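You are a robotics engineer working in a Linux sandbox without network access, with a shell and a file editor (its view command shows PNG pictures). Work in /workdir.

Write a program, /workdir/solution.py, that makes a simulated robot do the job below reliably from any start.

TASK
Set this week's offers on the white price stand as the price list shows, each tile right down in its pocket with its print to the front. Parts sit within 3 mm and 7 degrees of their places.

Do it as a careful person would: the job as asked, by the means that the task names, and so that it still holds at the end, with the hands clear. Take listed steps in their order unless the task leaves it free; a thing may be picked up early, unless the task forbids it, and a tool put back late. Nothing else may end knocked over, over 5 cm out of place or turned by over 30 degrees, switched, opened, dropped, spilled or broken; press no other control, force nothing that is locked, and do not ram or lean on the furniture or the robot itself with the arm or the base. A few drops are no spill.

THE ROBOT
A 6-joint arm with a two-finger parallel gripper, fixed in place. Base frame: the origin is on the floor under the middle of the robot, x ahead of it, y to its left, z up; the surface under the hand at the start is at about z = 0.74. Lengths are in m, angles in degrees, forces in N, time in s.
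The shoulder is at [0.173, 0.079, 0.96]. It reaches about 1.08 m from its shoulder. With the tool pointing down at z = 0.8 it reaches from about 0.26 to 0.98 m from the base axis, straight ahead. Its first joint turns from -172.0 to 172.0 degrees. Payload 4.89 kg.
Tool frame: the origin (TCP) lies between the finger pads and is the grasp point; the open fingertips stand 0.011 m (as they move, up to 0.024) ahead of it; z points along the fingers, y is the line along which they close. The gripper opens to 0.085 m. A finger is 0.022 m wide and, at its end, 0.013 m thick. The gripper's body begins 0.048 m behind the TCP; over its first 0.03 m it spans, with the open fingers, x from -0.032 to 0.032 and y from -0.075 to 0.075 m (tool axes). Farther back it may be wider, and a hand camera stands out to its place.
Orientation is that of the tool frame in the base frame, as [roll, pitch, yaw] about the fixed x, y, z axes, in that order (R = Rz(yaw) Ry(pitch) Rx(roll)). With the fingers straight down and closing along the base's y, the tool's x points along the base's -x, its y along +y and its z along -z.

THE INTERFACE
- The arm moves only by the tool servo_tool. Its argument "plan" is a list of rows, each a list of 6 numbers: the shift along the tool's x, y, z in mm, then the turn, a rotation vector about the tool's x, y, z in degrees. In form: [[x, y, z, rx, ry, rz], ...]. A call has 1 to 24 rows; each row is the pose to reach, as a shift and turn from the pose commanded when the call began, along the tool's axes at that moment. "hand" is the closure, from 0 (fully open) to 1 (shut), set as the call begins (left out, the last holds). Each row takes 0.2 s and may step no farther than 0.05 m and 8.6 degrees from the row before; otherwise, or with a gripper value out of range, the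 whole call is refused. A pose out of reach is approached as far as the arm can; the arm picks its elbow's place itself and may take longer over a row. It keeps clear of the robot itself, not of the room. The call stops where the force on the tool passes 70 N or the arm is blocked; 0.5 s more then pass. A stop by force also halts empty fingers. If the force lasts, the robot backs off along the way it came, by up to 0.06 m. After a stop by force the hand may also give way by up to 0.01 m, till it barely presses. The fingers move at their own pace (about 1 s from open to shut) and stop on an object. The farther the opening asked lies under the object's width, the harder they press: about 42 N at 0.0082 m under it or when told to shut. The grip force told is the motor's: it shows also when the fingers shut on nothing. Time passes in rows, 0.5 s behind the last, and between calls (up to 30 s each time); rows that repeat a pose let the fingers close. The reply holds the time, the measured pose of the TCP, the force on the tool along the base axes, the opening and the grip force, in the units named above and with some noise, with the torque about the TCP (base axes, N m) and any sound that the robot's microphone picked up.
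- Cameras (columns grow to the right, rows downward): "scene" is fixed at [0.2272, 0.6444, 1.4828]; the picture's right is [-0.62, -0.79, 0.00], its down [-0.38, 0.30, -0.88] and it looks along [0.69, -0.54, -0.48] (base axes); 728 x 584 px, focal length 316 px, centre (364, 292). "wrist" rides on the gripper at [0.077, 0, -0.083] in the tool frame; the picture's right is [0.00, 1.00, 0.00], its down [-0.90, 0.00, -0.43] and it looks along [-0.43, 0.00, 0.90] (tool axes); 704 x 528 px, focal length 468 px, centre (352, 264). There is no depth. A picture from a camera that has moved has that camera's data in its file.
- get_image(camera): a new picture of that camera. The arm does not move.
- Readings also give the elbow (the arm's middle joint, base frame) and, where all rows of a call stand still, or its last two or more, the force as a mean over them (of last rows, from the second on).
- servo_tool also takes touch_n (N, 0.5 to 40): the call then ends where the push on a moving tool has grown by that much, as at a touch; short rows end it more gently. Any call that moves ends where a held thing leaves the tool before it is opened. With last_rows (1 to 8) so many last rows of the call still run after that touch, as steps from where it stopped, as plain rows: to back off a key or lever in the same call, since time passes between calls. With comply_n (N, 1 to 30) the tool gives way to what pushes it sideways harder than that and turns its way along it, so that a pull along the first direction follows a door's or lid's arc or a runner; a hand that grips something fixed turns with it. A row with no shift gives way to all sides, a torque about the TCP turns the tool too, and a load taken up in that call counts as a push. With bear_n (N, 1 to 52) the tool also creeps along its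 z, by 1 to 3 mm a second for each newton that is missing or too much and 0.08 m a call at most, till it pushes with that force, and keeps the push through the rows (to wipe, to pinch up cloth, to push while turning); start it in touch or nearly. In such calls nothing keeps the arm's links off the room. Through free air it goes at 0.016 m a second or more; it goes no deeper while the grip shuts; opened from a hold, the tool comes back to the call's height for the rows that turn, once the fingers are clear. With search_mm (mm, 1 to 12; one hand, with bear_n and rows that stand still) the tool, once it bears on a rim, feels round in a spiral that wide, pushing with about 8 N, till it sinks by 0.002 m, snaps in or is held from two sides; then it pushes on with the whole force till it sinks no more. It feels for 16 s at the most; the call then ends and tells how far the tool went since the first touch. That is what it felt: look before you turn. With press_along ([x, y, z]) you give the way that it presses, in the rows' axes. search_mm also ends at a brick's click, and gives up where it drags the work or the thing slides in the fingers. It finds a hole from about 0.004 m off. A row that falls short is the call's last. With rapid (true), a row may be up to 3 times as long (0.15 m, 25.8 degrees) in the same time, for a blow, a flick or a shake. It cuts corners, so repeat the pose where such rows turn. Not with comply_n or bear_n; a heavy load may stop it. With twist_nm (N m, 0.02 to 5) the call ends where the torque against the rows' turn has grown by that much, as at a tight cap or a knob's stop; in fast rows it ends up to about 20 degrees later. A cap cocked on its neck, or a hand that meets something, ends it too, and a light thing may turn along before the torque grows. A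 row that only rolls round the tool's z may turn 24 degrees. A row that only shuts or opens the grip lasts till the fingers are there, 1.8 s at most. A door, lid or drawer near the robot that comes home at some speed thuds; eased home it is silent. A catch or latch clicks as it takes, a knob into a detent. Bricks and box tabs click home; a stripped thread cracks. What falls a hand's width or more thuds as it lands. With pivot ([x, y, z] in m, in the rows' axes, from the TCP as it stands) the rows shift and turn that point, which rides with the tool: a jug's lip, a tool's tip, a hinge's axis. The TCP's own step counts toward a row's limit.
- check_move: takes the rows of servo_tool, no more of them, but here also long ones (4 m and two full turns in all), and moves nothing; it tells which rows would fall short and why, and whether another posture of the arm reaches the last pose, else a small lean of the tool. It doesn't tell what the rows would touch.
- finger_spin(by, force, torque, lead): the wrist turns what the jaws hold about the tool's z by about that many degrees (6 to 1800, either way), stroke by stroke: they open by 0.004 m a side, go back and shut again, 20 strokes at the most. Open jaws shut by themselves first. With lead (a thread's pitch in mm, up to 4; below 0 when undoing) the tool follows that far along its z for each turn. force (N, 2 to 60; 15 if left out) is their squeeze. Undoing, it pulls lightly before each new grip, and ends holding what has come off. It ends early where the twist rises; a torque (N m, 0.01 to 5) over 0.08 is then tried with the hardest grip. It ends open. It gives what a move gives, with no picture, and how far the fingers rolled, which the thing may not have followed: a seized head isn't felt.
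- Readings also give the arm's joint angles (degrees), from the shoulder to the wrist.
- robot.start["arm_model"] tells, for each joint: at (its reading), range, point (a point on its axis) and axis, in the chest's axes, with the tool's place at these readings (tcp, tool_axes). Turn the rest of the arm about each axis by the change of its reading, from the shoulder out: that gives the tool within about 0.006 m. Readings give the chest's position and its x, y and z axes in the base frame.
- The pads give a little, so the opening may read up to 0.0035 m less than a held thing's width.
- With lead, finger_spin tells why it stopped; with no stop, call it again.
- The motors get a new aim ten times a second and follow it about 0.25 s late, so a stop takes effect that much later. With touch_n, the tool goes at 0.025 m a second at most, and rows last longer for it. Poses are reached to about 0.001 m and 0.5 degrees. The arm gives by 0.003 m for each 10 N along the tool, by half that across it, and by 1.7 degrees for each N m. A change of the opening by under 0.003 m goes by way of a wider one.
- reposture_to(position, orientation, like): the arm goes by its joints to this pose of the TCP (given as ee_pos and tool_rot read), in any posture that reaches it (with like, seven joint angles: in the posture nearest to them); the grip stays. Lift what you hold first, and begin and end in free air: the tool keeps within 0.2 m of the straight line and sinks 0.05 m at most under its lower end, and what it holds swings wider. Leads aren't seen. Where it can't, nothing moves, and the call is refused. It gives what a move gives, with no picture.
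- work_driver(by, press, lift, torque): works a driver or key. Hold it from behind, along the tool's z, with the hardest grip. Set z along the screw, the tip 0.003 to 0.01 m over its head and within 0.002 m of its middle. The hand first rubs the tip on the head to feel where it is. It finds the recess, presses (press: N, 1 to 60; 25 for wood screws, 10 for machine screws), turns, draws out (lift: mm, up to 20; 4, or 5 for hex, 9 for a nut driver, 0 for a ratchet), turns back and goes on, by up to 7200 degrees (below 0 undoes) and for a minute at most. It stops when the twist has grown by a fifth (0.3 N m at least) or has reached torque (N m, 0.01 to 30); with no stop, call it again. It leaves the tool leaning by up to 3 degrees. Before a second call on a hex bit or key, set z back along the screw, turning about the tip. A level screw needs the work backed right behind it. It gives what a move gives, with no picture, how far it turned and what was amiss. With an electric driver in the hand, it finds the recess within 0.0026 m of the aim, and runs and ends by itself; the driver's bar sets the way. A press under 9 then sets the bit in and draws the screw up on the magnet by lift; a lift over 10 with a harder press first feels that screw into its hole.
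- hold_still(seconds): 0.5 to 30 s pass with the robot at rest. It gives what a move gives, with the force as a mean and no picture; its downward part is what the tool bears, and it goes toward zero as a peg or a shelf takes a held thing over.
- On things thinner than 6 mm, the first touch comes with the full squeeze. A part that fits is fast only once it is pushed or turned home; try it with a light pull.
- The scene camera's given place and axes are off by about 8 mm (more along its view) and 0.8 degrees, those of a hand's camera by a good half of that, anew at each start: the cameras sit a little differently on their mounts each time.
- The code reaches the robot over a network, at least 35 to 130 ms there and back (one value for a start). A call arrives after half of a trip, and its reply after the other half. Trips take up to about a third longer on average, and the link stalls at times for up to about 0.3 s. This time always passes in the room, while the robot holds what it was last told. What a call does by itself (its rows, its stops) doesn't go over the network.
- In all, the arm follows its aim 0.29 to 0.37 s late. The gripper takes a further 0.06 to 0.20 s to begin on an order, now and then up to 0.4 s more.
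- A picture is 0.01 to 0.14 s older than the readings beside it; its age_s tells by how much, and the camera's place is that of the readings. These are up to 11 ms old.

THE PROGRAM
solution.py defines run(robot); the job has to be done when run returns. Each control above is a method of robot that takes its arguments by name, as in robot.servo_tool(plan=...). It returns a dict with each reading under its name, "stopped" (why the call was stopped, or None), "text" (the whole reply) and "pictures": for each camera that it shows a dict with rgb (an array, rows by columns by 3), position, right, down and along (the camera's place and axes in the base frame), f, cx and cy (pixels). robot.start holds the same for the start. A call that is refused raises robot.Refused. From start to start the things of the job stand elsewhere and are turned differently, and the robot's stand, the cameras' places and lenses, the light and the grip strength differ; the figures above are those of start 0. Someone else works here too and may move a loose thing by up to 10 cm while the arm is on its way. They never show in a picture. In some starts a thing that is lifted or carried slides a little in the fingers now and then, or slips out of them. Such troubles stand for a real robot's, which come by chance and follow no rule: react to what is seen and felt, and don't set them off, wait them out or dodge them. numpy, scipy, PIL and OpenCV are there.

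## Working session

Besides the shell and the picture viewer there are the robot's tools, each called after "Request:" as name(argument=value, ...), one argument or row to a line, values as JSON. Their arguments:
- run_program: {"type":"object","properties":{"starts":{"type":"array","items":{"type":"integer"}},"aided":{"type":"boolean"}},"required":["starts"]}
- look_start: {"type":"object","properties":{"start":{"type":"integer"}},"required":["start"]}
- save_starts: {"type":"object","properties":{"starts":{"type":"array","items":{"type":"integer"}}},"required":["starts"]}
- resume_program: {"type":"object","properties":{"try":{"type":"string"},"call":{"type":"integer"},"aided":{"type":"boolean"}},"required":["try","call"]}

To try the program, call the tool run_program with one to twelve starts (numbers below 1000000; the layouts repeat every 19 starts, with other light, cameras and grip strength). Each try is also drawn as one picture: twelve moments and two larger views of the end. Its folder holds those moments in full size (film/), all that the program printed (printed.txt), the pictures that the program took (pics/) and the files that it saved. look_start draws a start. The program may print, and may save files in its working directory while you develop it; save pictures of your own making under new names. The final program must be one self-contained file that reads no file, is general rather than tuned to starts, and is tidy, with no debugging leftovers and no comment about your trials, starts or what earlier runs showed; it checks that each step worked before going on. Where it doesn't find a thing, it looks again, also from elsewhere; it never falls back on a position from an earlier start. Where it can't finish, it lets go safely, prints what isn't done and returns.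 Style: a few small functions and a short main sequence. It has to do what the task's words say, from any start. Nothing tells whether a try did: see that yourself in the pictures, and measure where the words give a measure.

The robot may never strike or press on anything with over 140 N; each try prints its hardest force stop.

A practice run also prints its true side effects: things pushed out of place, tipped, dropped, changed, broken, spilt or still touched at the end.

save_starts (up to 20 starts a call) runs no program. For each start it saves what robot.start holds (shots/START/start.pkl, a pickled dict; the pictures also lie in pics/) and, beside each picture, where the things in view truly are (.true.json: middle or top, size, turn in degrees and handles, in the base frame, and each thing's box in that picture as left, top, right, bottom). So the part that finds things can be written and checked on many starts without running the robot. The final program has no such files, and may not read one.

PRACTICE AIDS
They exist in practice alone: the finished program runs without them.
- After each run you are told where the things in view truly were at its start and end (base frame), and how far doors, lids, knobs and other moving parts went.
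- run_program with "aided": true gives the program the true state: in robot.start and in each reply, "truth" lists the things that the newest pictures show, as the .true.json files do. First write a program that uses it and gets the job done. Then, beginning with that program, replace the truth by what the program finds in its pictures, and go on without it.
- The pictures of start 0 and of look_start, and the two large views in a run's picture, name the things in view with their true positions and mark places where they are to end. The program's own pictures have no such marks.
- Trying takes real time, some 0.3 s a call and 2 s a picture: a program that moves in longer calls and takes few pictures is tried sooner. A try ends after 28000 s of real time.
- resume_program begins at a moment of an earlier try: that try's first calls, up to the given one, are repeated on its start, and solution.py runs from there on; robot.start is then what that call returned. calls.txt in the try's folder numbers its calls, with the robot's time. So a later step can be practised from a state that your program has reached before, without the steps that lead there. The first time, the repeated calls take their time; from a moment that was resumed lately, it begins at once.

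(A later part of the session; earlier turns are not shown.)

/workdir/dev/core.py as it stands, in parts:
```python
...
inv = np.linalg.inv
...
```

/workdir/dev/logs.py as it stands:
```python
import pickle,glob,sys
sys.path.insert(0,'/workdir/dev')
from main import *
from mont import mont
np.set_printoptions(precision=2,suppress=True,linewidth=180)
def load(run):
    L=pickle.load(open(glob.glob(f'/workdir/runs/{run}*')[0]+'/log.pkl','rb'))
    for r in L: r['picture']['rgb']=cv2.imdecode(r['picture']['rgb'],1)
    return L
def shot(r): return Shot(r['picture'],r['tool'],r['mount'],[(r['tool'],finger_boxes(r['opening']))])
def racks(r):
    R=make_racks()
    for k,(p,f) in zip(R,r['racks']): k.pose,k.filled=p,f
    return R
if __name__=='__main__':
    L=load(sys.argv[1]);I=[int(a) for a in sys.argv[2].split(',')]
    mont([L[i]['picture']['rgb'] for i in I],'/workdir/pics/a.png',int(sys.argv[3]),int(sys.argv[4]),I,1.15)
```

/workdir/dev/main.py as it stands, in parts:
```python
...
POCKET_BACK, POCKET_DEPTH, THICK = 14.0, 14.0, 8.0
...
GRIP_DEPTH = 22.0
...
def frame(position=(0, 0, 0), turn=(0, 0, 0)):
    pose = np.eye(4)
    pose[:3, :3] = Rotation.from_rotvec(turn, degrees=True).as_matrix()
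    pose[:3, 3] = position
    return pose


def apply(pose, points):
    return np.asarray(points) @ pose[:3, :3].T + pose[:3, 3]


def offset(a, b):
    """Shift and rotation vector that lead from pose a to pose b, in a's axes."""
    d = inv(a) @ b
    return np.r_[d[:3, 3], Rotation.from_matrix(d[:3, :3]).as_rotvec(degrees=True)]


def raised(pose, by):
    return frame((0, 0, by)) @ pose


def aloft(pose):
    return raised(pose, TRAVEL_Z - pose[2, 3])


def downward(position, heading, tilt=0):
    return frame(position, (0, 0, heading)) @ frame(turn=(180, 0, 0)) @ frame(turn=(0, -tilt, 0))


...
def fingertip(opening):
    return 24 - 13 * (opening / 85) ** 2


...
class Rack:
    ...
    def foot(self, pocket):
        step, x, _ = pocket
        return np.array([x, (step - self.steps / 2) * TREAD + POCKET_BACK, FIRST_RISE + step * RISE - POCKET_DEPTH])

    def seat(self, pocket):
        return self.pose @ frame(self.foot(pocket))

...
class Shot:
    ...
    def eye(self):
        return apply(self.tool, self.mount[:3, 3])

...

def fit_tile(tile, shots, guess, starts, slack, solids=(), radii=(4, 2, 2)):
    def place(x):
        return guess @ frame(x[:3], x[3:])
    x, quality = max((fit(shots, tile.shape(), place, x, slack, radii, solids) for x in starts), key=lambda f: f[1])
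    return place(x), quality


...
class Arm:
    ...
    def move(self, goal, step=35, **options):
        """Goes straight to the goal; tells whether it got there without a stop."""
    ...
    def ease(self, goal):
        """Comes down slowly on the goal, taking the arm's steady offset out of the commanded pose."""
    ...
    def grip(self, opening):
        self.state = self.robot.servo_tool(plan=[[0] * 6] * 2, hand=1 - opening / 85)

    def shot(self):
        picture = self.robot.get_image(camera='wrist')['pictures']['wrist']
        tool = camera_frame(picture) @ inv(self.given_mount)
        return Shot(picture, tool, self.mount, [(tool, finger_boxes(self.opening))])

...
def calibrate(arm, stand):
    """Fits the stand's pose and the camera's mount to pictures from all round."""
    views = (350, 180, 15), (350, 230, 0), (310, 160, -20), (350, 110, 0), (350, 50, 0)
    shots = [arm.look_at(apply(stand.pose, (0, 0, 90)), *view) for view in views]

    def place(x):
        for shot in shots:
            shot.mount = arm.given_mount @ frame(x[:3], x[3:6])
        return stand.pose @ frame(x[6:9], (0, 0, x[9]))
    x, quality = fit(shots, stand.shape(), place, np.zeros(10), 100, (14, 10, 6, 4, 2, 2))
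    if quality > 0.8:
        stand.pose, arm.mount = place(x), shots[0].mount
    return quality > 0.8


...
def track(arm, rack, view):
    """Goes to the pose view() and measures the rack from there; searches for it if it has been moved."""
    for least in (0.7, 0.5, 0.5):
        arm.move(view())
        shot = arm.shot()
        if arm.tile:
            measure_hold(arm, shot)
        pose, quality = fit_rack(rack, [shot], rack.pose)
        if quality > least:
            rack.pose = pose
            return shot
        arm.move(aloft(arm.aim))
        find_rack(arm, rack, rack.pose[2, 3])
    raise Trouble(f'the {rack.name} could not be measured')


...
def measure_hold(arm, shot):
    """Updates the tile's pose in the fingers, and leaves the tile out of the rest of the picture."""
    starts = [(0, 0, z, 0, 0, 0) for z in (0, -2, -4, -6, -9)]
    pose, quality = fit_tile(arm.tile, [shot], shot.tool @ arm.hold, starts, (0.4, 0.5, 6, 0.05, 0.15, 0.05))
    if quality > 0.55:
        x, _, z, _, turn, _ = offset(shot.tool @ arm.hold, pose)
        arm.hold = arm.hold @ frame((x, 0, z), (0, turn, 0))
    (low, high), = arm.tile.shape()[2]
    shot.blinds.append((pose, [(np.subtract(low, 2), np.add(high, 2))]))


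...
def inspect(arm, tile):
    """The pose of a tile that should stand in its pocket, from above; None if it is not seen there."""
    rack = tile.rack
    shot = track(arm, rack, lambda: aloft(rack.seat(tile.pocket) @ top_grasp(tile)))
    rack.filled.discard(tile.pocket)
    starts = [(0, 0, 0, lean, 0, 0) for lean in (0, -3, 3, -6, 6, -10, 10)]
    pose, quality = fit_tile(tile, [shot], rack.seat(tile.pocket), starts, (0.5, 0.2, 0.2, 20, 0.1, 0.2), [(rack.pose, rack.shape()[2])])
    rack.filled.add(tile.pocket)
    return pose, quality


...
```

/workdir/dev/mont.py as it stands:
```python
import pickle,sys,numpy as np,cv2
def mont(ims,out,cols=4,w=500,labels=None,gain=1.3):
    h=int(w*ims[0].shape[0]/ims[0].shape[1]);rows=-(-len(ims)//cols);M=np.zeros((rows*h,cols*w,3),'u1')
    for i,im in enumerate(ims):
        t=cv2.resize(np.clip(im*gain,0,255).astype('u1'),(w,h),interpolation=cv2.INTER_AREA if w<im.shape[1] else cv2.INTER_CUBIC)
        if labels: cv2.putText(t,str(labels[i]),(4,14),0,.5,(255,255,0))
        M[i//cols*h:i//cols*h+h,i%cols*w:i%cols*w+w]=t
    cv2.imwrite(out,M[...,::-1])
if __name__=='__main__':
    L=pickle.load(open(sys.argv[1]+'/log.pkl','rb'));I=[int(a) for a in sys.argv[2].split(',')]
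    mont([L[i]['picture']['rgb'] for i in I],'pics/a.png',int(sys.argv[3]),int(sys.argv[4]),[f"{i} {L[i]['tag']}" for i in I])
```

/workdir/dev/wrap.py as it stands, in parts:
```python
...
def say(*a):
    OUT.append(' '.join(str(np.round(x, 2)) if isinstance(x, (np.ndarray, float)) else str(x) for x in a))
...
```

```bash
cd /workdir/dev; python3 - <<'E'
import pickle
s=pickle.load(open('../shots/0/start.pkl','rb')); print([k for k in s]); print(s['arm_model']['joints'][0] if 'joints' in s['arm_model'] else s['arm_model'])
s=open('main.py').read()
s=s.replace("(14, 10, 6, 4, 2, 2))","(24, 24, 14, 14, 10, 6, 4, 2, 2))")
s=s.replace("for least in (0.7, 0.5, 0.5):","for least in (0.45, 0.4, 0.4):")
s=s.replace("""    starts = [(0, 0, z, 0, 0, 0) for z in (0, -2, -4, -6, -9)]
    pose, quality = fit_tile(arm.tile, [shot], shot.tool @ arm.hold, starts, (0.4, 0.5, 6, 0.05, 0.15, 0.05))
    if quality > 0.55:
        x, _, z, _, turn, _ = offset(shot.tool @ arm.hold, pose)
        arm.hold = arm.hold @ frame((x, 0, z), (0, turn, 0))
""","""    starts = [(0, 0, z, 0, turn, 0) for z in (0, -2.5, -5, -8, 3) for turn in (0, -2, 2)]
    pads = apply(inv(arm.hold), (0, 0, fingertip(THICK) - GRIP_DEPTH / 2))
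    pose, quality = fit_tile(arm.tile, [shot], shot.tool @ arm.hold, pads, starts, (0.3, 1, 6, 0.05, 1, 0.2))
    if quality > 0.55:
        arm.hold = inv(shot.tool) @ pose
""")
s=s.replace("""def fit_tile(tile, shots, guess, starts, slack, solids=(), radii=(4, 2, 2)):
    def place(x):
        return guess @ frame(x[:3], x[3:])""","""def fit_tile(tile, shots, guess, pivot, starts, slack, solids=(), radii=(4, 2, 2)):
    def place(x):
        return guess @ frame(pivot + x[:3], x[3:]) @ frame(-np.array(pivot))""")
s=s.replace("rack.seat(tile.pocket), starts, (0.5","rack.seat(tile.pocket), (0, 0, 0), starts, (0.5")
open('main.py','w').write(s)
E
cat > exp1.py <<'E'

def place(arm, rack, pocket):
    def above(height, shift=(0, 0)):
        return rack.seat(pocket) @ frame((*shift, height)) @ inv(arm.hold)
    track(arm, rack, lambda: aloft(above(0)))
    for mode in ({'touch_n': 3}, {'touch_n': 5, 'comply_n': 1.5}):
        for axis in (0, 1):
            track(arm, rack, lambda: above(62))
            for d in (0, -.6, .6, -1.2, 1.2, -1.8, 1.8):
                shift = np.eye(2)[axis] * d
                arm.ease(above(17, shift)); e0 = offset(rack.seat(pocket), arm.pose @ arm.hold)
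                arm.move(above(8, shift), step=0.7, **mode); e = offset(rack.seat(pocket), arm.pose @ arm.hold)
                say('TRY', pocket[2][0], len(mode), axis, d, e0[[0, 1, 4, 5]], e[[0, 1, 2, 4]], np.array(arm.state['force']), 'IN' if e[2] < 10 else 'rim')
                arm.move(above(20, shift), step=4)
    track(arm, rack, lambda: above(62))
    arm.ease(above(17)); arm.move(above(-1), step=1, touch_n=5)
    tile, arm.tile = arm.tile, None
    arm.grip(13); rack.filled.add(pocket)
    arm.move(raised(arm.aim, GRIP_DEPTH + 4), step=5)
    arm.move(aloft(arm.aim))
_rl = read_list
def read_list(*a):
    t = _rl(*a); return [t[0], t[7]]
E
cat main.py exp1.py wrap.py > ../solution.py
```

```text
['stopped', 'text', 'clock', 'ee_pos', 'tool_rot', 'force', 'ft_torque', 'gripper_width', 'grasp_force', 'joint angles', 'elbow', 'chest position', 'chest axes', 'pictures', 'arm_model']
{'at': [-55.2, 2.78, 0.0, 100.54, 103.33, 90.0, -55.2], 'range': [[-170.0, 170.0], [-95.0, 112.0], [0.0, 0.0], [2.0, 164.0], [-66.0, 273.0], [-170.0, 170.0], [-175.0, 175.0]], 'point': [[0.06, 0.0, 0.0], [0.1733, 0.0788, 0.0], [0.1733, 0.0788, 0.0], [0.0775, -0.0129, 0.4245], [0.2952, -0.3262, 0.3342], [0.3995, -0.2537, 0.3342], [0.4566, -0.3358, 0.2342]], 'axis': [[0.0, 0.0, 1.0], [0.8212, 0.5707, 0.0], [0.0, 0.0, 0.0], [0.8212, 0.5707, 0.0], [-0.8212, -0.5707, 0.0], [-0.5707, 0.8212, -0.0001], [0.0001, 0.0, -1.0]], 'slides': [False, False, False, False, False, False, False], 'tcp': [0.4566, -0.3358, 0.0921], 'tool_axes': [[-1.0, 0.0, -0.0001], [0.0, 1.0, 0.0], [0.0001, 0.0, -1.0]]}
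```

Request:
run_program(
  starts=[16,24],
  aided=true,
)

```text
start 16: the program ran to its end; ended at 638 s after 363 calls; force stops 0; side effects: none; picture: runs/015_start16/film.png
truly, at the start (base frame, m): price stand middle [0.603, -0.276, 0.816], turned -85.0 degrees; six cans nameplate middle [0.51, 0.102, 0.822], turned -73.0 degrees; number one tile middle [0.578, -0.565, 0.822], turned -59.0 degrees; number two tile middle [0.604, -0.707, 0.78], turned -59.0 degrees; number nine tile middle [0.555, -0.527, 0.822], turned -59.0 degrees; mint water nameplate middle [0.462, 0.088, 0.78], turned -73.0 degrees; number three tile middle [0.535, -0.591, 0.78], turned -59.0 degrees; number eight tile middle [0.601, -0.604, 0.822], turned -59.0 degrees; green tea nameplate middle [0.542, -0.003, 0.822], turned -73.0 degrees; number four tile middle [0.624, -0.643, 0.822], turned -59.0 degrees; number five tile middle [0.581, -0.668, 0.78], turned -59.0 degrees; offer header middle [0.574, 0.064, 0.869], turned -73.0 degrees
truly, at the end (base frame, m): price stand middle [0.603, -0.276, 0.816], turned -85.0 degrees; six cans nameplate middle [0.51, 0.102, 0.822], turned -73.0 degrees; number one tile middle [0.516, -0.276, 0.78], turned -84.0 degrees; number two tile middle [0.604, -0.707, 0.78], turned -59.0 degrees; number nine tile middle [0.555, -0.527, 0.822], turned -59.0 degrees; mint water nameplate middle [0.462, 0.088, 0.78], turned -73.0 degrees; number three tile middle [0.535, -0.591, 0.78], turned -59.0 degrees; number eight tile middle [0.601, -0.604, 0.822], turned -59.0 degrees; green tea nameplate middle [0.542, -0.003, 0.822], turned -73.0 degrees; number four tile middle [0.624, -0.643, 0.822], turned -59.0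 degrees; number five tile middle [0.581, -0.668, 0.78], turned -59.0 degrees; offer header middle [0.667, -0.27, 0.911], turned -85.0 degrees; price list middle [0.897, -0.47, 0.953], turned -90.0 degrees; jasmine tea nameplate middle [0.494, -0.017, 0.78], turned -73.0 degrees; name holder middle [0.536, 0.053, 0.795], turned -73.0 degrees; number seven tile middle [0.512, -0.552, 0.78], turned -59.0 degrees

start 24: the program ran to its end; ended at 580 s after 354 calls; force stops 0; side effects: none; picture: runs/015_start24/film.png
truly, at the start (base frame, m): price stand middle [0.596, -0.164, 0.816], turned -93.0 degrees; six cans nameplate middle [0.561, 0.189, 0.822], turned -96.0 degrees; number one tile middle [0.728, -0.474, 0.822], turned -98.0 degrees; number two tile middle [0.66, -0.601, 0.78], turned -98.0 degrees; number nine tile middle [0.734, -0.429, 0.822], turned -98.0 degrees; mint water nameplate middle [0.512, 0.194, 0.78], turned -96.0 degrees; number three tile middle [0.678, -0.468, 0.78], turned -98.0 degrees; number eight tile middle [0.722, -0.519, 0.822], turned -98.0 degrees; green tea nameplate middle [0.55, 0.079, 0.822], turned -96.0 degrees; number four tile middle [0.716, -0.563, 0.822], turned -98.0 degrees; number five tile middle [0.666, -0.557, 0.78], turned -98.0 degrees; offer header middle [0.606, 0.129, 0.869], turned -96.0 degrees; jasmine tea nameplate middle [0.501, 0.084, 0.78], turned -96.0 degrees; name holder middle [0.567, 0.133, 0.795], turned -96.0 degrees
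truly, at the end (base frame, m): price stand middle [0.596, -0.164, 0.816], turned -93.0 degrees; six cans nameplate middle [0.561, 0.189, 0.822], turned -96.0 degrees; number one tile middle [0.51, -0.151, 0.78], turned -93.0 degrees; number two tile middle [0.66, -0.601, 0.78], turned -98.0 degrees; number nine tile middle [0.734, -0.429, 0.822], turned -98.0 degrees; mint water nameplate middle [0.512, 0.194, 0.78], turned -96.0 degrees; number three tile middle [0.678, -0.468, 0.78], turned -98.0 degrees; number eight tile middle [0.722, -0.519, 0.822], turned -98.0 degrees; green tea nameplate middle [0.55, 0.079, 0.822], turned -96.0 degrees; number four tile middle [0.716, -0.563, 0.822], turned -98.0 degrees; number five tile middle [0.666, -0.557, 0.78], turned -98.0 degrees; offer header middle [0.66, -0.167, 0.911], turned -93.0 degrees; number seven tile middle [0.684, -0.423, 0.78], turned -98.0 degrees; jasmine tea nameplate middle [0.501, 0.084, 0.78], turned -96.0 degrees; price list middle [0.947, -0.37, 0.953], turned -90.0 degrees; name holder middle [0.567, 0.133, 0.795], turned -96.0 degrees
```

```bash
cd /workdir/runs; for r in 015*; do echo $r; grep "TRY\|fit_tile" $r/out.txt | sed 's/  */ /g' | cut -c1-110; done
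```

```text
015_start16
 fit_tile 11 [ 0.06 -0.06 0.01 0.03 0. -0.03] 0.97
 fit_tile 12 [-0.13 -0.22 -0.21 -0. 0.29 0.02] 0.85
 fit_tile 13 [ 0.07 -0.02 0.01 -0. -0.8 0.01] 0.88
TRY 34.0 1 0 0 [ 0.2 0.54 -0.12 0.09] [-0.16 -0.04 7.81 -0.02] [ 0.4 0.1 -0.7] IN
TRY 34.0 1 0 -0.6 [ 0.15 0.04 -0.12 0.09] [-0.6 0.62 8.01 -0.12] [-0.6 0.3 -0.6] IN
TRY 34.0 1 0 0.6 [0.77 0.15 0.18 0.09] [-0.02 0.33 7.31 0.18] [-0.1 -0.1 -0.9] IN
TRY 34.0 1 0 -1.2 [-1.33 0.26 0.18 0.09] [-0.83 0.31 8.01 0.18] [ 0.2 -0.4 -0.7] IN
TRY 34.0 1 0 1.2 [1.07 0.22 0.18 0.09] [ 0.36 0.08 12.41 0.28] [0.5 0.6 0.3] rim
TRY 34.0 1 0 -1.8 [-2.17 -0.06 0.18 0.09] [-0.94 0.23 12.11 0.08] [-0.3 -1.7 1. ] rim
TRY 34.0 1 0 1.8 [1.46 0.08 0.18 0.09] [ 1.95 0.94 14.31 0.18] [ 0.1 -0.2 0.4] rim
 fit_tile 14 [-0.15 -0.05 0.29 -0.01 -0.08 0.04] 0.9
TRY 34.0 1 1 0 [ 0.73 -0.08 0.11 0.09] [-0.55 0.15 8.3 0.11] [ 0.1 -0.2 -0.7] IN
TRY 34.0 1 1 -0.6 [-0.07 -1. 0.11 0.09] [-0.46 0.03 12.6 0.21] [ 0.7 0.1 -0.1] rim
TRY 34.0 1 1 0.6 [1.1 1.6 0.11 0.09] [-1.11 0.61 12.4 0.11] [ 0. -0.2 0. ] rim
TRY 34.0 1 1 -1.2 [-0.85 -1.83 0.11 0.09] [-0.61 -0.35 12.4 0.11] [0.9 0.2 0.8] rim
TRY 34.0 1 1 1.2 [-0.26 1.13 0.11 0.09] [-0.12 0.51 12.7 0.11] [-1. -0.3 0.4] rim
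TRY 34.0 1 1 -1.8 [ 0.78 -2.59 0.11 0.09] [ 0.97 -2.71 14.3 0.11] [0. 0. 0.] rim
TRY 34.0 1 1 1.8 [-0.5 1.66 0.11 0.09] [-0.36 1.14 13.1 0.11] [-0.4 0.3 0.2] rim
 fit_tile 15 [-0.05 0.02 0.07 -0. -0.03 0.02] 0.88
TRY 34.0 2 0 0 [ 0.09 -0.6 0.07 0.11] [-0.61 0.47 8.47 0.07] [ 0.6 -0.3 -0.8] IN
TRY 34.0 2 0 -0.6 [-1.44 0.15 0.07 0.11] [-1.51 0.46 7.47 0.07] [-0.2 -0.2 -1. ] IN
TRY 34.0 2 0 0.6 [0.6 0.55 0.07 0.11] [-0.43 0.25 8.57 0.07] [ 0.3 -0.6 -0.6] IN
TRY 34.0 2 0 -1.2 [-1.39 -0.36 0.07 0.11] [-1.12 0.42 7.87 0.07] [0.1 0.5 0.3] IN
TRY 34.0 2 0 1.2 [ 1.44 -0.14 0.07 0.11] [ 1.56 0.05 14.57 0.07] [-0.4 0. 0.3] rim
TRY 34.0 2 0 -1.8 [-1.33 0.34 0.07 0.11] [-1.13 0.32 7.77 0.07] [ 0.4 -0.2 0.5] IN
TRY 34.0 2 0 1.8 [1.87 0.12 0.07 0.11] [ 1.79 0.33 14.57 0.07] [-0.2 0.2 1.1] rim
 fit_tile 16 [-0.02 -0.01 0.02 -0. 0. 0.02] 0.86
TRY 34.0 2 1 0 [ 0.04 -0.42 0.08 0.23] [-0.21 0.11 8.69 0.08] [-0.4 -0.2 0.2] IN
TRY 34.0 2 1 -0.6 [-0.65 -0.25 0.08 0.23] [-0.34 -0.18 8.79 0.08] [-0.2 -0.1 -0.6] IN
TRY 34.0 2 1 0.6 [-0.24 0.81 0.08 0.23] [-0.28 0.41 8.09 0.08] [0.7 0.9 0.3] IN
TRY 34.0 2 1 -1.2 [ 0.43 -1.57 0.08 0.23] [-0.33 0.02 8.49 0.08] [ 0.8 -0.2 0.3] IN
TRY 34.0 2 1 1.2 [-0.18 1.51 0.08 0.23] [-0.34 0.62 12.09 0.08] [-0.5 0. -0.3] rim
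TRY 34.0 2 1 -1.8 [-0.74 -2.34 -0.02 0.23] [ 0.16 -2.43 14.59 -0.02] [-0.6 0.8 1.4] rim
TRY 34.0 2 1 1.8 [-0.05 1.61 -0.02 0.23] [-0.51 0.65 11.89 -0.02] [-0.3 -0.3 -0.2] rim
 fit_tile 17 [-0.01 0.01 0.03 0. -0. 0. ] 0.9
 fit_tile 18 [ 0.23 -0.03 0.1 -0.02 0. 0. ] 0.96
 fit_tile 19 [-0.78 -0.31 0.72 0.02 0.57 0.1 ] 0.88
 fit_tile 20 [-0.01 0.09 0.13 0.01 -0.02 0.07] 0.84
TRY 170.0 1 0 0 [ 0.69 -0.25 -0.25 0.28] [ 0.56 0.46 13.49 -0.25] [ 0.7 -0.1 -0.6] rim
TRY 170.0 1 0 -0.6 [-0.13 0.53 -0.25 0.28] [-0.94 0.32 11.63 -0.35] [ 0.6 0. -0.2] rim
TRY 170.0 1 0 0.6 [ 1.35 0.29 -0.25 0.28] [ 0.15 0.18 13.03 -0.35] [ 0.3 -0.2 -0.5] rim
TRY 170.0 1 0 -1.2 [-1.03 -0.38 -0.25 0.28] [-1.55 0.47 8.09 -0.25] [-0.1 0.9 -0.4] IN
TRY 170.0 1 0 1.2 [ 0.93 0.13 -0.25 0.28] [ 1.98 0.29 12.73 -0.35] [ 1.1 0.6 -0.9] rim
TRY 170.0 1 0 -1.8 [-1.08 -0.06 -0.15 0.17] [-1.61 -0.04 7.22 -0.05] [ 1.1 0.8 -0.5] IN
TRY 170.0 1 0 1.8 [ 1.33 -1.1 -0.15 0.17] [ 2.57 0.02 12.46 -0.45] [ 0.7 0.3 -0.7] rim
 fit_tile 21 [ 0.5 -0. 0.07 0.01 -0.66 -0.05] 0.91
TRY 170.0 1 1 0 [ 0.62 -0.73 -0.11 0.03] [ 0.81 -0.08 13.75 -0.31] [0.7 1.1 0. ] rim
TRY 170.0 1 1 -0.6 [-0. -0.97 -0.11 0.03] [-0.34 0.17 12.75 -0.01] [ 1.2 0.6 -0.9] rim
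TRY 170.0 1 1 0.6 [-0.41 0.52 0.09 -0.17] [-0.22 0.4 13.41 0.09] [ 0.2 0.6 -1.6] rim
TRY 170.0 1 1 -1.2 [-0.76 -2.06 0.09 -0.17] [-0.1 -1.41 14.98 0.19] [0.8 0.3 0.8] rim
TRY 170.0 1 1 1.2 [-0.26 0.53 -0.11 -0.07] [-0.61 1.06 12.58 -0.11] [0.1 0.6 0.1] rim
TRY 170.0 1 1 -1.8 [ 1.34 -1.64 -0.11 -0.07] [ 0.34 -2.3 14.91 0.09] [ 0. -0.7 0.7] rim
TRY 170.0 1 1 1.8 [-0.2 1.12 -0.11 -0.07] [-0.21 1.21 13.25 -0.01] [ 0. 0.5 -0.2] rim
 fit_tile 22 [ 0.05 0.17 -1.48 -0. -0.25 0.16] 0.89
TRY 170.0 2 0 0 [ 0.37 -0.25 -0.16 0.09] [-0.86 -0.15 10.87 0.04] [ 0.6 0.7 -1. ] rim
TRY 170.0 2 0 -0.6 [-1.68 0.36 -0.16 0.09] [-0.91 0.08 8.24 -0.16] [ 1.1 -0.4 -1.1] IN
TRY 170.0 2 0 0.6 [ 0.5 0.04 -0.16 0.09] [ 1.72 -0.35 11.19 -1.16] [ 0.9 -1. 0.5] rim
TRY 170.0 2 0 -1.2 [-0.5 0.14 -0.86 -0.01] [-0.27 0.23 10.02 -0.96] [-0.3 1.6 -0.3] rim
TRY 170.0 2 0 1.2 [ 1.47 -0.26 -0.86 -0.01] [ 2.24 0.15 10.24 -1.56] [-0.9 0.3 0.4] rim
TRY 170.0 2 0 -1.8 [-0.5 -0.43 -1.16 -0.01] [-0.64 -0.01 9.32 -1.26] [0.4 1.5 0. ] IN
TRY 170.0 2 0 1.8 [ 3.27 -0.9 -1.16 -0.01] [ 3.87 -0.18 9.85 -1.86] [0. 0. 1.8] IN
 fit_tile 23 [ 0.31 -0.01 0.35 -0. -0.4 -0.01] 0.87
TRY 170.0 2 1 0 [ 1.18 -0.02 -1.35 -0. ] [ 2.37 0.02 10.16 -1.85] [0.6 0.9 1.7] rim
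TRY 170.0 2 1 -0.6 [ 1.32 -0.6 -1.85 -0. ] [ 2.52 0.01 9.83 -2.05] [0.1 0.3 0.8] IN
TRY 170.0 2 1 0.6 [-0.25 -0.54 0.15 -0. ] [-1.29 0.44 10.58 0.35] [-0.1 0.7 -1. ] rim
TRY 170.0 2 1 -1.2 [-0.35 -1.33 0.24 -0.01] [-1.34 -0.1 8.91 0.25] [ 0.9 -0.3 -1.3] IN
TRY 170.0 2 1 1.2 [-0.73 3.03 0.24 -0.01] [-0.6 2.5 13.28 0.34] [0.6 0.8 0.3] rim
TRY 170.0 2 1 -1.8 [-0.02 -0.96 0.24 -0.01] [-1.04 -0.22 11.28 0.04] [ 1.6 0.3 -0.3] rim
TRY 170.0 2 1 1.8 [-0.63 3.15 0.14 -0.11] [-0.04 2.52 13.38 0.34] [-0.5 -0.1 0.8] rim
 fit_tile 24 [ 0.26 -0.01 0.66 -0. -0.38 0.01] 0.87
015_start24
 fit_tile 11 [-0.02 -0.05 0.03 0.02 -0. -0.02] 1.0
 fit_tile 12 [-0.71 -0.36 -1.21 -0.02 1.06 0.13] 0.73
 fit_tile 13 [-0.05 0.01 0.2 -0.01 -0.62 0.09] 0.76
TRY 34.0 1 0 0 [-0.22 -0.66 0.04 0.12] [-0.1 0.65 10.99 0.04] [ 0.7 0.5 -0.3] rim
TRY 34.0 1 0 -0.6 [-1.04 -0.31 0.04 0.12] [-0.4 0.73 7.49 0.04] [-0.2 0.8 -0.3] IN
TRY 34.0 1 0 0.6 [ 1.36 -0.27 0.04 0.12] [ 1.56 -0.26 12.89 0.04] [-0.4 0.1 0.4] rim
TRY 34.0 1 0 -1.2 [-1.74 -0.34 0.04 0.12] [-0.64 -0.38 8.49 0.04] [1. 0.5 1. ] IN
TRY 34.0 1 0 1.2 [ 1.77 -0.45 0.04 0.12] [ 1.31 0.63 12.99 0.04] [0. 0.1 0.6] rim
TRY 34.0 1 0 -1.8 [-2.12 -0.77 0.04 0.12] [-1.71 0.95 11.29 -0.06] [0.7 0.1 0.6] rim
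TRY 34.0 1 0 1.8 [ 1.35 -0.07 0.04 0.12] [ 1.94 0.16 12.89 -0.06] [-0.1 -0.8 0. ] rim
 fit_tile 14 [-0.15 0.01 0.23 -0.01 -0.04 0.08] 0.77
TRY 34.0 1 1 0 [ 0.03 0.52 -0. 0.15] [-0.35 0.1 7.32 -0. ] [-0.8 0.2 -0.7] IN
TRY 34.0 1 1 -0.6 [ 0.06 0.02 -0. 0.15] [-0.08 -0.99 12.02 -0. ] [ 1.3 -0.4 0.9] rim
TRY 34.0 1 1 0.6 [-0.25 0.1 -0. 0.15] [ 1.24 0.38 13.02 -0.1 ] [0.2 0.2 0. ] rim
TRY 34.0 1 1 -1.2 [ 0.31 -0.87 -0. 0.15] [-0.11 -0.49 11.32 -0. ] [0.3 0.2 0.1] rim
TRY 34.0 1 1 1.2 [-0.2 1.01 -0. 0.15] [-0.19 0.61 11.52 0.1 ] [-1.9 1.6 0.4] rim
TRY 34.0 1 1 -1.8 [-0.27 -1.4 -0. 0.15] [-0.04 -1.49 12.32 -0.1 ] [ 2.4 -1.2 2.1] rim
TRY 34.0 1 1 1.8 [ 0.3 1.13 -0. 0.15] [ 0.25 2.03 13.32 -0. ] [ 0. -0.1 0.1] rim
 fit_tile 15 [-0.06 0.01 0.08 -0.01 -0. 0.09] 0.78
TRY 34.0 2 0 0 [-0.74 0.39 -0. 0.21] [-0.84 0.28 8.7 -0. ] [-0.4 0.3 -0.2] IN
TRY 34.0 2 0 -0.6 [ 0.05 0.53 -0. 0.21] [-0.71 -0.21 7.9 -0. ] [ 0.6 -0.8 -0.7] IN
TRY 34.0 2 0 0.6 [ 0.55 0.46 -0. 0.21] [ 0.94 0.78 12.9 -0.1 ] [ 0.2 -0.7 -0.2] rim
TRY 34.0 2 0 -1.2 [-0.89 1.28 -0. 0.21] [-1.14 0.27 8.3 -0. ] [0.2 0.4 0.6] IN
TRY 34.0 2 0 1.2 [ 1.13 0.89 -0. 0.21] [ 1.33 0.9 13.1 -0.1 ] [-0.7 0.2 0.1] rim
TRY 34.0 2 0 -1.8 [-2.46 0.6 -0. 0.21] [-1.64 0.13 8.3 -0.1 ] [-0.7 -0.5 0.1] IN
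TRY 34.0 2 0 1.8 [ 2.9 -0.31 -0. 0.21] [ 2.49 0.15 13.19 -0.3 ] [-0.4 0.7 0.5] rim
 fit_tile 16 [ 0.02 0.02 -0.01 -0.01 -0.02 0.07] 0.84
TRY 34.0 2 1 0 [ 1.09 0.19 -0.32 0.29] [ 1.29 0.2 13.09 -0.32] [-0.1 -0.3 0.3] rim
TRY 34.0 2 1 -0.6 [ 1.31 -0.1 -0.32 0.29] [ 1.6 0.01 12.79 -0.32] [ 0.5 -0.4 1. ] rim
TRY 34.0 2 1 0.6 [ 0.87 0.57 -0.32 0.29] [ 0.76 0.67 13.09 -0.32] [0.8 0.1 0.8] rim
TRY 34.0 2 1 -1.2 [ 1.15 -0.91 -0.32 0.29] [ 1.55 -0.89 13.19 -0.32] [ 0.5 -0.3 1.2] rim
TRY 34.0 2 1 1.2 [ 1.04 1.08 -0.32 0.29] [ 1.14 1.09 13.09 -0.32] [-0.6 0.1 -0.1] rim
TRY 34.0 2 1 -1.8 [ 0.49 -1.75 -0.32 0.29] [ 0.7 -1.93 13.49 -0.22] [0.2 0.4 1.2] rim
TRY 34.0 2 1 1.8 [ 0.39 2.05 -0.32 0.29] [-0.86 0.69 10.69 -0.12] [-0.7 1. -1.3] rim
 fit_tile 17 [ 0.35 -0. -0.62 -0.01 -0.68 0.03] 0.86
 fit_tile 18 [-0.19 -0.01 0.12 0.18 -0.05 0.14] 0.84
 fit_tile 19 [ 2.61 -0.59 4.85 -0.03 -3. -0.04] 0.75
 fit_tile 20 [ 0.02 -0.32 1.03 -0. -0.52 -0.26] 0.79
TRY 170.0 1 0 0 [ 0.33 1.02 -0.82 0.55] [ 0.86 1.15 23.31 -1.12] [ 1.4 -0.4 0.8] rim
TRY 170.0 1 0 -0.6 [-0.02 -0.23 -0.82 0.26] [ 0.99 -0.15 14. -0.82] [-0.8 -0.8 -0.2] rim
TRY 170.0 1 0 0.6 [ 1.57 0.03 -0.82 0.16] [ 1.59 -0.03 9.44 -0.92] [-1.3 -0.3 -0.2] IN
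TRY 170.0 1 0 -1.2 [-0.22 -0.09 -0.82 0.36] [ 0.68 -0.03 15.04 -0.92] [-0.3 -1.1 -0.9] rim
TRY 170.0 1 0 1.2 [ 1.83 0.04 -0.42 0.36] [ 1.37 -0.08 13.13 -0.62] [-0.8 -0.4 -0.1] rim
TRY 170.0 1 0 -1.8 [-1.71 -0.53 -0.62 0.46] [-1.26 -0.16 15.06 -0.42] [-0.5 0. 0.3] rim
TRY 170.0 1 0 1.8 [ 2.79 -0.28 -0.72 0.46] [ 2.61 -0.34 21.54 -0.92] [0. 1.8 0.1] rim
 fit_tile 21 [ 0.05 0.07 -2.7 -0.04 -0.06 0.14] 0.86
TRY 170.0 1 1 0 [ 1.88 -0.17 -1.38 0.2 ] [ 1.2 -0.1 11.43 -0.68] [ 0.4 -0.3 -2.1] rim
TRY 170.0 1 1 -0.6 [ 0.32 -0.99 -0.58 0.38] [ 1.69 -0.35 10.39 -0.58] [ 0.6 -1.4 0.2] rim
TRY 170.0 1 1 0.6 [ 0.74 -0.04 -0.48 0.19] [ 1.19 -0.45 11.09 -0.58] [-0.9 -0.3 0.3] rim
TRY 170.0 1 1 -1.2 [ 0.6 -1.69 -0.68 0.88] [ 1.19 -0.33 11.09 -0.58] [ 1.7 -1.5 0.3] rim
TRY 170.0 1 1 1.2 [ 2.46 1.02 -1.48 0.48] [ 3.08 1.24 19.68 -1.68] [0. 0.1 0.4] rim
TRY 170.0 1 1 -1.8 [ 2.47 -1.57 -1.28 0.48] [ 2.09 -1.03 15.21 -1.48] [ 0.7 -0.2 0. ] rim
TRY 170.0 1 1 1.8 [ 1.89 1.05 -1.68 0.68] [ 2.63 1.24 19.49 -1.98] [ 0.5 -0.8 0.8] rim
 fit_tile 22 [-0.05 -0.79 10.18 -0. 0.04 -0.12] 0.82
TRY 170.0 2 0 0 [ 0.31 1.43 -0.43 0.05] [ 0.31 1.43 25.93 -0.43] [-0.3 -0.1 1. ] rim
TRY 170.0 2 0 -0.6 [ 0.19 0.09 -0.43 -0.05] [-0.09 -0.66 22.77 -0.54] [-0.4 0.2 -1.9] rim
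TRY 170.0 2 0 0.6 [ 1.76 -1.36 -1.13 -0.05] [ 3.2 -1.17 22.09 -2.83] [ 1.2 -1.5 -1.3] rim
TRY 170.0 2 0 -1.2 [-2.01 -0.41 0.36 -0.12] [-1.78 -0.77 11.32 0.86] [-0.1 -0.9 0. ] rim
TRY 170.0 2 0 1.2 [-0.96 -1.13 0.76 -0.12] [-1.09 -0.63 11.28 0.96] [-0.4 0.4 0.4] rim
TRY 170.0 2 0 -1.8 [-4.49 -0.72 0.96 -0.12] [-4.28 -0.65 24.43 1.46] [ 0.1 -0.4 1.3] rim
TRY 170.0 2 0 1.8 [-0.89 -0.4 1.36 -0.12] [-0.81 -0.44 11.38 0.36] [-0.2 0.2 -0.1] rim
 fit_tile 23 [ 0.94 0.04 0.94 -0. -1.77 0.04] 0.81
TRY 170.0 2 1 0 [-2.74 -0.75 0.39 -0.19] [-3.02 -0.81 22.87 0.89] [ 0. -0.5 0.6] rim
TRY 170.0 2 1 -0.6 [-1.88 -1.48 0.99 -0.2 ] [-1.98 -1.45 21.86 1.59] [ 0.4 -0.2 0.5] rim
TRY 170.0 2 1 0.6 [-1.32 -0.68 1.49 -0.07] [-1.23 -0.69 21.61 1.79] [-0.3 -0.5 0.3] rim
TRY 170.0 2 1 -1.2 [-0. -1.04 -0.31 -0.14] [ 0.15 -1.01 12.44 -1.51] [-0.1 0.5 1. ] rim
TRY 170.0 2 1 1.2 [ 0.82 1.26 -1.51 -0.12] [ 0.82 1.26 26.44 -1.51] [ 0.2 -0.7 0.2] rim
TRY 170.0 2 1 -1.8 [ 0.39 -1.69 -1.31 -0.22] [ 0.41 -1.88 12.43 -1.51] [0.7 0.9 0.8] rim
TRY 170.0 2 1 1.8 [ 0.78 2.25 -1.51 -0.13] [ 0.78 2.25 26.33 -1.51] [ 0.4 -1.2 0.5] rim
 fit_tile 24 [-0.32 -0.14 1.42 0. 0.35 0.05] 0.77
```

```bash
cd /workdir/dev; cat > t10.py <<'E'
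from logs import *
A={};B=[];C={};D={}
for run in sorted(glob.glob('../runs/01[345]_*')):
    L=pickle.load(open(run+'/log.pkl','rb'))
    if len(L)<20 or L[-1]['racks'][0][0] is None or '014_start24' in run or '013_start12' in run: continue
    st=[r['truth']['price stand'] for r in L if 'price stand' in r['truth']][0]; c=np.array(st['centre'])*1000
    R=racks(L[11]); S=R[0].pose.copy(); B.append(np.r_[apply(inv(S),c)-[0,0,76]]); S[:3,3]=c-[0,0,76]
    last={}
    for r in L: last.update(r['truth'])
    for n,t in last.items():
        if 'size' not in t or t['size'][1]!=0.008 or t['tilt']>2: continue
        p=apply(inv(S),np.array(t['centre'])*1000)-[0,0,t['size'][2]*500]
        for k in R[0].pockets:
            if norm(p-R[0].foot(k))<3: A.setdefault(k[1],[]).append(p-R[0].foot(k))
    for r,nx in zip(L,L[1:]):
        if r['hold'] is None or nx['hold'] is None and 0: continue
        h=nx['hold']
        if h is None: continue
        T=r['tool']@h
        for n,t in r['truth'].items():
            if t['size'][1]==0.008:
                e=apply(inv(T),np.array(t['centre'])*1000)-[0,0,t['size'][2]*500]
                if norm(e)<5: C.setdefault(t['size'][0],[]).append(e)
    for r,nx in zip(L[11:],L[12:]):
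        if r['hold'] is not None and r['tool'][2,3]<1025: D.setdefault('near',[]).append(offset(S,nx['racks'][0][0])[:3])
def show(n,v): v=np.array(v); print(n,len(v),v.mean(0),v.std(0))
for k,v in A.items(): show(f'seated truth - model, pocket {k}',v)
show('true stand in estimated frame',B)
for k,v in C.items(): show(f'true tile in estimated tile frame {k}',v)
for k,v in D.items(): show('near estimate in the true frame',v)
E
python3 t10.py
```

```text
seated truth - model, pocket -86.5 36 [0.21 0.13 0.  ] [0.5 0.5 0. ]
seated truth - model, pocket -8.5 14 [-0.11 -0.15  0.  ] [0.42 0.64 0.  ]
seated truth - model, pocket 33.5 35 [ 0.08 -0.08  0.  ] [0.47 0.54 0.  ]
seated truth - model, pocket 89.5 36 [ 0.09 -0.17  0.  ] [0.51 0.6  0.  ]
seated truth - model, pocket 0 9 [-0.13 -0.14  0.  ] [0.47 0.42 0.  ]
true stand in estimated frame 14 [0.09 0.26 0.35] [0.54 0.73 0.22]
true tile in estimated tile frame 0.034 226 [ 0.34  0.24 -0.08] [0.78 0.78 1.21]
true tile in estimated tile frame 0.17 30 [ 0.38  0.2  -0.63] [0.74 0.88 1.27]
true tile in estimated tile frame 0.096 87 [ 0.16 -0.06 -0.32] [0.86 0.72 1.7 ]
near estimate in the true frame 219 [-0.01 -0.24 -0.36] [0.69 0.85 0.22]
```

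```bash
cd /workdir/dev; cat > t11.py <<'E'
from logs import *
L=load('015_start24')
for i in range(18,25):
    r=L[i]; t=r['truth'].get('offer header'); h=L[min(i+1,24)]['hold']
    print(i,t['tilt'],t['foot_top_z'],r['opening'],apply(inv(r['tool']),np.array(t['centre'])*1000), None if h is None else (apply(h,(0,0,33)),offset(downward((0,0,0),180),h)[3:]))
mont([L[i]['picture']['rgb'][:400,200:500] for i in range(19,25)],'../pics/a.png',6,260,list(range(19,25)),1.2)
E
python3 t11.py; grep -h "pick.*header" -A1 ../runs/014*/out.txt | grep fit_tile;  grep -h "^offer" ../runs/012*/out.txt | cut -c50-170
```

```text
18 0 [0.836, 0.902] 17.8 [-18.93   2.44 161.06] (array([-20.38,   0.  ,  35.55]), array([-0.,  0.,  0.]))
19 0 [0.96, 1.026] 7.9 [-18.71   0.61  35.46] (array([-21.27,  -0.57,  30.74]), array([-0.03, -3.  , -0.04]))
20 3 [0.929, 1.005] 7.9 [-18.69  -0.24  35.83] (array([-20.94,  -0.89,  29.73]), array([-0.02, -3.52, -0.3 ]))
21 3 [0.931, 1.004] 7.9 [-19.34  -0.26  35.17] (array([-21.12,  -0.8 ,  32.42]), array([-0.07, -3.58, -0.16]))
22 4 [0.931, 1.009] 7.9 [-19.27   0.62  35.83] (array([-20.46,  -1.58,  22.26]), array([-0.07, -3.54, -0.28]))
23 0 [0.93, 0.996] 7.9 [-20.39  -0.17  33.8 ] (array([-20.32,  -1.54,  21.35]), array([-0.08, -5.31, -0.24]))
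24 0 [0.928, 0.994] 7.9 [-19.98  -0.28  33.95] (array([-20.32,  -1.54,  21.35]), array([-0.08, -5.31, -0.24]))
  fit_tile 40 [ 0.25 -0.08  1.01 -0.03 -0.17  0.06] 0.72
  fit_tile 50 [-0.69 -0.12  0.43  0.   -0.08 -0.  ] 0.89
  fit_tile 50 [-0.49 -0.4   1.03 -0.    0.    0.03] 0.91
  fit_tile 50 [ 0.61 -0.38 -0.71  0.    0.12  0.01] 0.73
  fit_tile 55 [-0.37  0.66  2.43  0.05 -0.11 -0.02] 0.88
  fit_tile 58 [-1.27 -0.67  3.19  0.03 -0.17  0.04] 0.6
  fit_tile 51 [-1.23  0.16  0.36  0.03 -0.06 -0.04] 0.74
  fit_tile 60 [-0.19  0.2   1.41  0.02  0.04 -0.01] 0.75
  fit_tile 40 [ 0.07  0.28  0.   -0.01 -0.07 -0.03] 0.77
  fit_tile 71 [ 0.34  0.38  0.15 -0.01  0.09  0.  ] 0.89
  fit_tile 40 [-0.22 -0.31  0.81  0.01 -0.03 -0.01] 0.85
64 -0.1   0.38] 38.8 over [ 0.16 -0.49  0.05] 0.81 [ 0.43 -0.38  0.14  1.  ] near [ 0.15 -0.05  0.05] 0.78 [-0.26 -0.24 -
04  0.13 -0.27] 37.1 over [ 0.28  0.34 -0.1 ] 0.77 [-0.17  0.28 -0.2   0.  ] near [0.18 0.05 0.01] 0.81 [ 0.18 -0.29  0. 
16  0.96 -0.26] 38.9 over [ 0.03 -0.02 -0.01] 0.8 [ 0.09 -0.2   0.22  0.  ] near [0.39 0.03 0.03] 0.76 [-0.61 -0.34  0.72
14 -0.47 -0.09] 25.2 over [ 0.35 -0.05  0.03] 0.75 [-1.05 -0.06  0.66  0.  ] near [0.05 0.   0.02] 0.72 [-1.5   0.3   0.2
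13 -0.44 -0.29] 36.3 over [0.56 0.6  0.07] 0.83 [-0.19  0.36  0.39  0.  ] near [-0.14  0.23  0.04] 0.82 [-0.47 -0.4   0.4
-0.48 -0.2 ] 28.6 over [0.37 0.09 0.19] 0.81 [0.02 0.22 0.43 0.  ] near [ 0.01 -0.04 -0.06] 0.85 [ 0.27 -0.05  0.    0.  
3 -0.07 -0.01] 27.2 over [ 0.16  0.07 -0.02] 0.8 [-0.67  0.68  0.34  0.  ] near [0.15 0.03 0.02] 0.81 [-0.6   0.    0.71 
-0.59  0.09] 32.4 over [-0.06  0.03  0.05] 0.75 [ 0.33 -0.16 -0.19  0.  ] near [ 0.03 -0.16  0.03] 0.77 [ 0.42 -0.05 -0.0
```

View /workdir/pics/a.png

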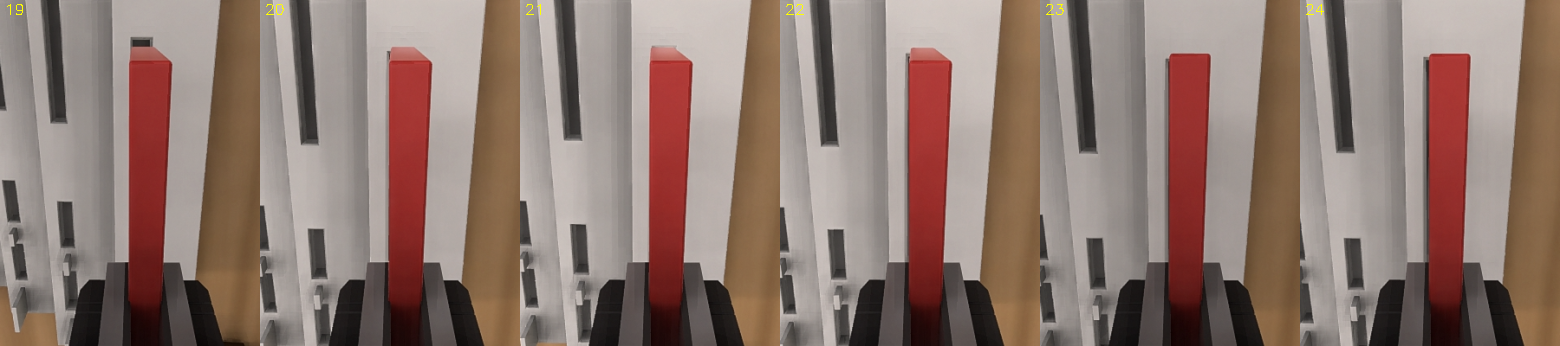

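```bash
cd /workdir/dev; cat > mk_holds.py <<'E'
from logs import *
H=[]
for run in sorted(glob.glob('../runs/01[34]_*')):
    L=pickle.load(open(run+'/log.pkl','rb')); h=None; k=0
    for i,r in enumerate(L):
        if r['hold'] is None: h=None; continue
        if h is None: h=r['hold']; k=0
        k+=1
        if k>2 or r['tool'][2,3]>1040: continue
        for n,t in r['truth'].items():
            if t['size'][1]==0.008:
                e=apply(inv(r['tool']@h),np.array(t['centre'])*1000)-[0,0,t['size'][2]*500]
                if norm(e)<12: H.append(dict(r,hold=h,e=e,k=k,size=(round(t['size'][0]*1000),round(t['size'][2]*1000)),id=(run[-2:],i),truth=None,racks=None))
pickle.dump(H,open('/tmp/holds.pkl','wb')); print(len(H))
E
python3 mk_holds.py
cat > t12.py <<'E'
from logs import *
class T(Tile):
    def __init__(s,size): s.size=size
H=pickle.load(open('/tmp/holds.pkl','rb')); slack=eval(sys.argv[1]); R={}; ID={}
for r in H:
    r['picture']['rgb']=cv2.imdecode(r['picture']['rgb'],1); s=shot(r); g=s.tool@r['hold']
    p,q=fit_tile(T(r['size']),[s],g,(0,0,0),[(0,0,z,0,0,0) for z in (0,-3,-6,-9)],slack)
    d=offset(g,p); R.setdefault((r['size'][0],r['k']),[]).append(np.r_[r['e'],r['e']-d[:3],q]); ID.setdefault((r['size'][0],r['k']),[]).append(r['id'])
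for k,v in sorted(R.items()):
    v=np.array(v); w=np.argsort(-abs(v[:,5]))[:3]; print(k,len(v),'prior',v[:,:2].mean(0),v[:,:2].std(0),'fit',v[:,3:6].mean(0),v[:,3:6].std(0),v[:,6].min().round(2),[(*ID[k][i],float(v[i,5].round(1))) for i in w])
E
python3 t12.py "(0.3,1,4,0.01,0.01,0.1)" & python3 t12.py "(0.15,1,2,0.01,0.01,0.1)" >/tmp/o2; wait; cat /tmp/o2
```

```text
264
(34, 1) 84 prior [0.3  0.15] [1.   0.98] fit [0.29 0.19 0.28] [0.87 0.85 1.13] 0.52 [('22', 12, 6.4), ('20', 16, 3.0), ('19', 16, 2.8)]
(34, 2) 84 prior [0.22 0.17] [1.06 0.9 ] fit [0.2  0.18 0.33] [0.91 0.74 0.95] 0.47 [('15', 38, 2.9), ('20', 21, 2.9), ('19', 51, 2.8)]
(96, 1) 36 prior [0.08 0.22] [1.01 0.82] fit [0.23 0.18 0.28] [0.92 0.78 1.74] 0.51 [('25', 50, 4.4), ('19', 69, 3.3), ('15', 54, 3.2)]
(96, 2) 36 prior [-0.08  0.19] [1.06 0.79] fit [0.06 0.17 0.5 ] [0.97 0.69 1.89] 0.43 [('25', 51, 4.2), ('19', 78, 3.9), ('20', 62, 3.8)]
(170, 1) 12 prior [0.26 0.13] [0.95 0.81] fit [ 0.44  0.18 -0.56] [0.66 0.71 1.37] 0.48 [('19', 58, -3.1), ('21', 60, -2.2), ('11', 50, -2.1)]
(170, 2) 12 prior [0.23 0.05] [0.94 1.02] fit [ 0.41  0.1  -0.11] [0.68 0.84 1.28] 0.6 [('18', 56, -2.8), ('20', 52, 1.7), ('21', 61, -1.7)]
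(34, 1) 84 prior [0.3  0.15] [1.   0.98] fit [0.3  0.19 0.47] [0.96 0.85 1.57] 0.52 [('11', 12, 8.4), ('22', 12, 6.3), ('11', 32, 3.8)]
(34, 2) 84 prior [0.22 0.17] [1.06 0.9 ] fit [0.21 0.16 0.35] [1.   0.76 1.11] 0.43 [('19', 51, 3.2), ('20', 21, 3.2), ('19', 17, 2.9)]
(96, 1) 36 prior [0.08 0.22] [1.01 0.82] fit [0.11 0.18 0.83] [0.98 0.78 1.84] 0.46 [('25', 50, 4.6), ('19', 69, 3.4), ('20', 61, 3.3)]
(96, 2) 36 prior [-0.08  0.19] [1.06 0.79] fit [-0.04  0.18  0.86] [1.03 0.69 2.05] 0.42 [('25', 51, 4.3), ('19', 70, 4.2), ('20', 62, 3.9)]
(170, 1) 12 prior [0.26 0.13] [0.95 0.81] fit [0.32 0.12 0.76] [0.8  0.73 3.07] 0.42 [('19', 58, 8.3), ('20', 51, 4.9), ('11', 50, -2.8)]
(170, 2) 12 prior [0.23 0.05] [0.94 1.02] fit [0.26 0.04 0.45] [0.8  0.87 2.86] 0.4 [('19', 59, 8.9), ('15', 51, 2.2), ('17', 51, -2.0)]
```

```bash
cd /workdir/dev; python3 - <<'E'
s=open('main.py').read()
a=s.index("    starts = [(0, 0, z, 0, turn, 0) for z in"); b=s.index("    if quality > 0.55:\n        arm.hold")
s=s[:a]+"""    starts = [(0, 0, z, 0, 0, 0) for z in (0, -3, -6, -9)]
    pose, quality = fit_tile(arm.tile, [shot], shot.tool @ arm.hold, (0, 0, 0), starts, (0.3, 1, 4, 0.01, 0.01, 0.1))
"""+s[b:]
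open('main.py','w').write(s)
E
cat > exp2.py <<'E'

def feel_in(arm, seat):
    def at(x, y, z):
        return seat @ frame((x, y, z)) @ inv(arm.hold)
    trace = []
    for x, y in ((0, 0), (-1, 0), (0, 0), (1, 0), (-1, 0.8), (-1, -0.8), (0.6, 0.8), (0.6, -0.8), (-2, 0), (2, 0)):
        z = POCKET_DEPTH + 3
        arm.ease(at(x, y, z))
        for _ in range(5):
            if arm.move(at(x, y, 8), step=0.7, touch_n=3):
                say('FEEL', trace); return True
            if not trace: say('TEXT', arm.state['text'].split('stopped')[-1])
            before, (x, y, z) = z, offset(seat, arm.pose @ arm.hold)[:3]
            trace.append([round(float(a), 1) for a in (x, y, z)])
            if z > min(before - 0.3, 13.6):
                break
            arm.move(at(x, y, z + 0.5))
        trace.append('|')
    say('FEEL FAILED', trace)
    return False

def place(arm, rack, pocket):
    def above(height, shift=(0, 0)):
        return rack.seat(pocket) @ frame((*shift, height)) @ inv(arm.hold)
    h0 = arm.hold
    track(arm, rack, lambda: aloft(above(0))); s1 = rack.seat(pocket); h1 = arm.hold; arm.hold = h0 @ frame((0, 0, offset(h0, h1)[2]))
    track(arm, rack, lambda: above(62)); s2 = rack.seat(pocket); h2 = arm.hold
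    if feel_in(arm, s2):
        arm.move(above(3), step=1.5, touch_n=6); mid = arm.aim.copy(); P = []
        for d in ((2.5, 0, 0), (-2.5, 0, 0), (0, 3, 0), (0, -3, 0)):
            arm.move(s2 @ frame(d) @ inv(s2) @ mid, step=0.3, touch_n=2.5); P.append(arm.pose); arm.move(mid)
        def centre(s, h):
            e = np.array([offset(s, p @ h)[:3] for p in P]); return np.r_[e[:2, 0].mean(), e[2:, 1].mean()]
        e = np.array([offset(s2, p @ h2)[:3] for p in P])
        say('CENTRE', pocket[2][0], *centre(s1, h0), *centre(s2, h0), *centre(s1, h1), *centre(s2, h2), e[0, 0] - e[1, 0], e[2, 1] - e[3, 1], offset(h0, h1)[2], offset(h0, h2)[2])
    arm.move(above(-3), step=1, touch_n=6); say('FLOOR', offset(s2, arm.pose @ h0)[2], offset(s2, arm.pose @ h2)[2])
    tile, arm.tile = arm.tile, None
    arm.grip(13); rack.filled.add(pocket)
    arm.move(raised(arm.aim, GRIP_DEPTH + 4), step=5)
    arm.move(aloft(arm.aim))
E
cat main.py exp2.py wrap.py > ../solution.py
```

```text
(no output)
```

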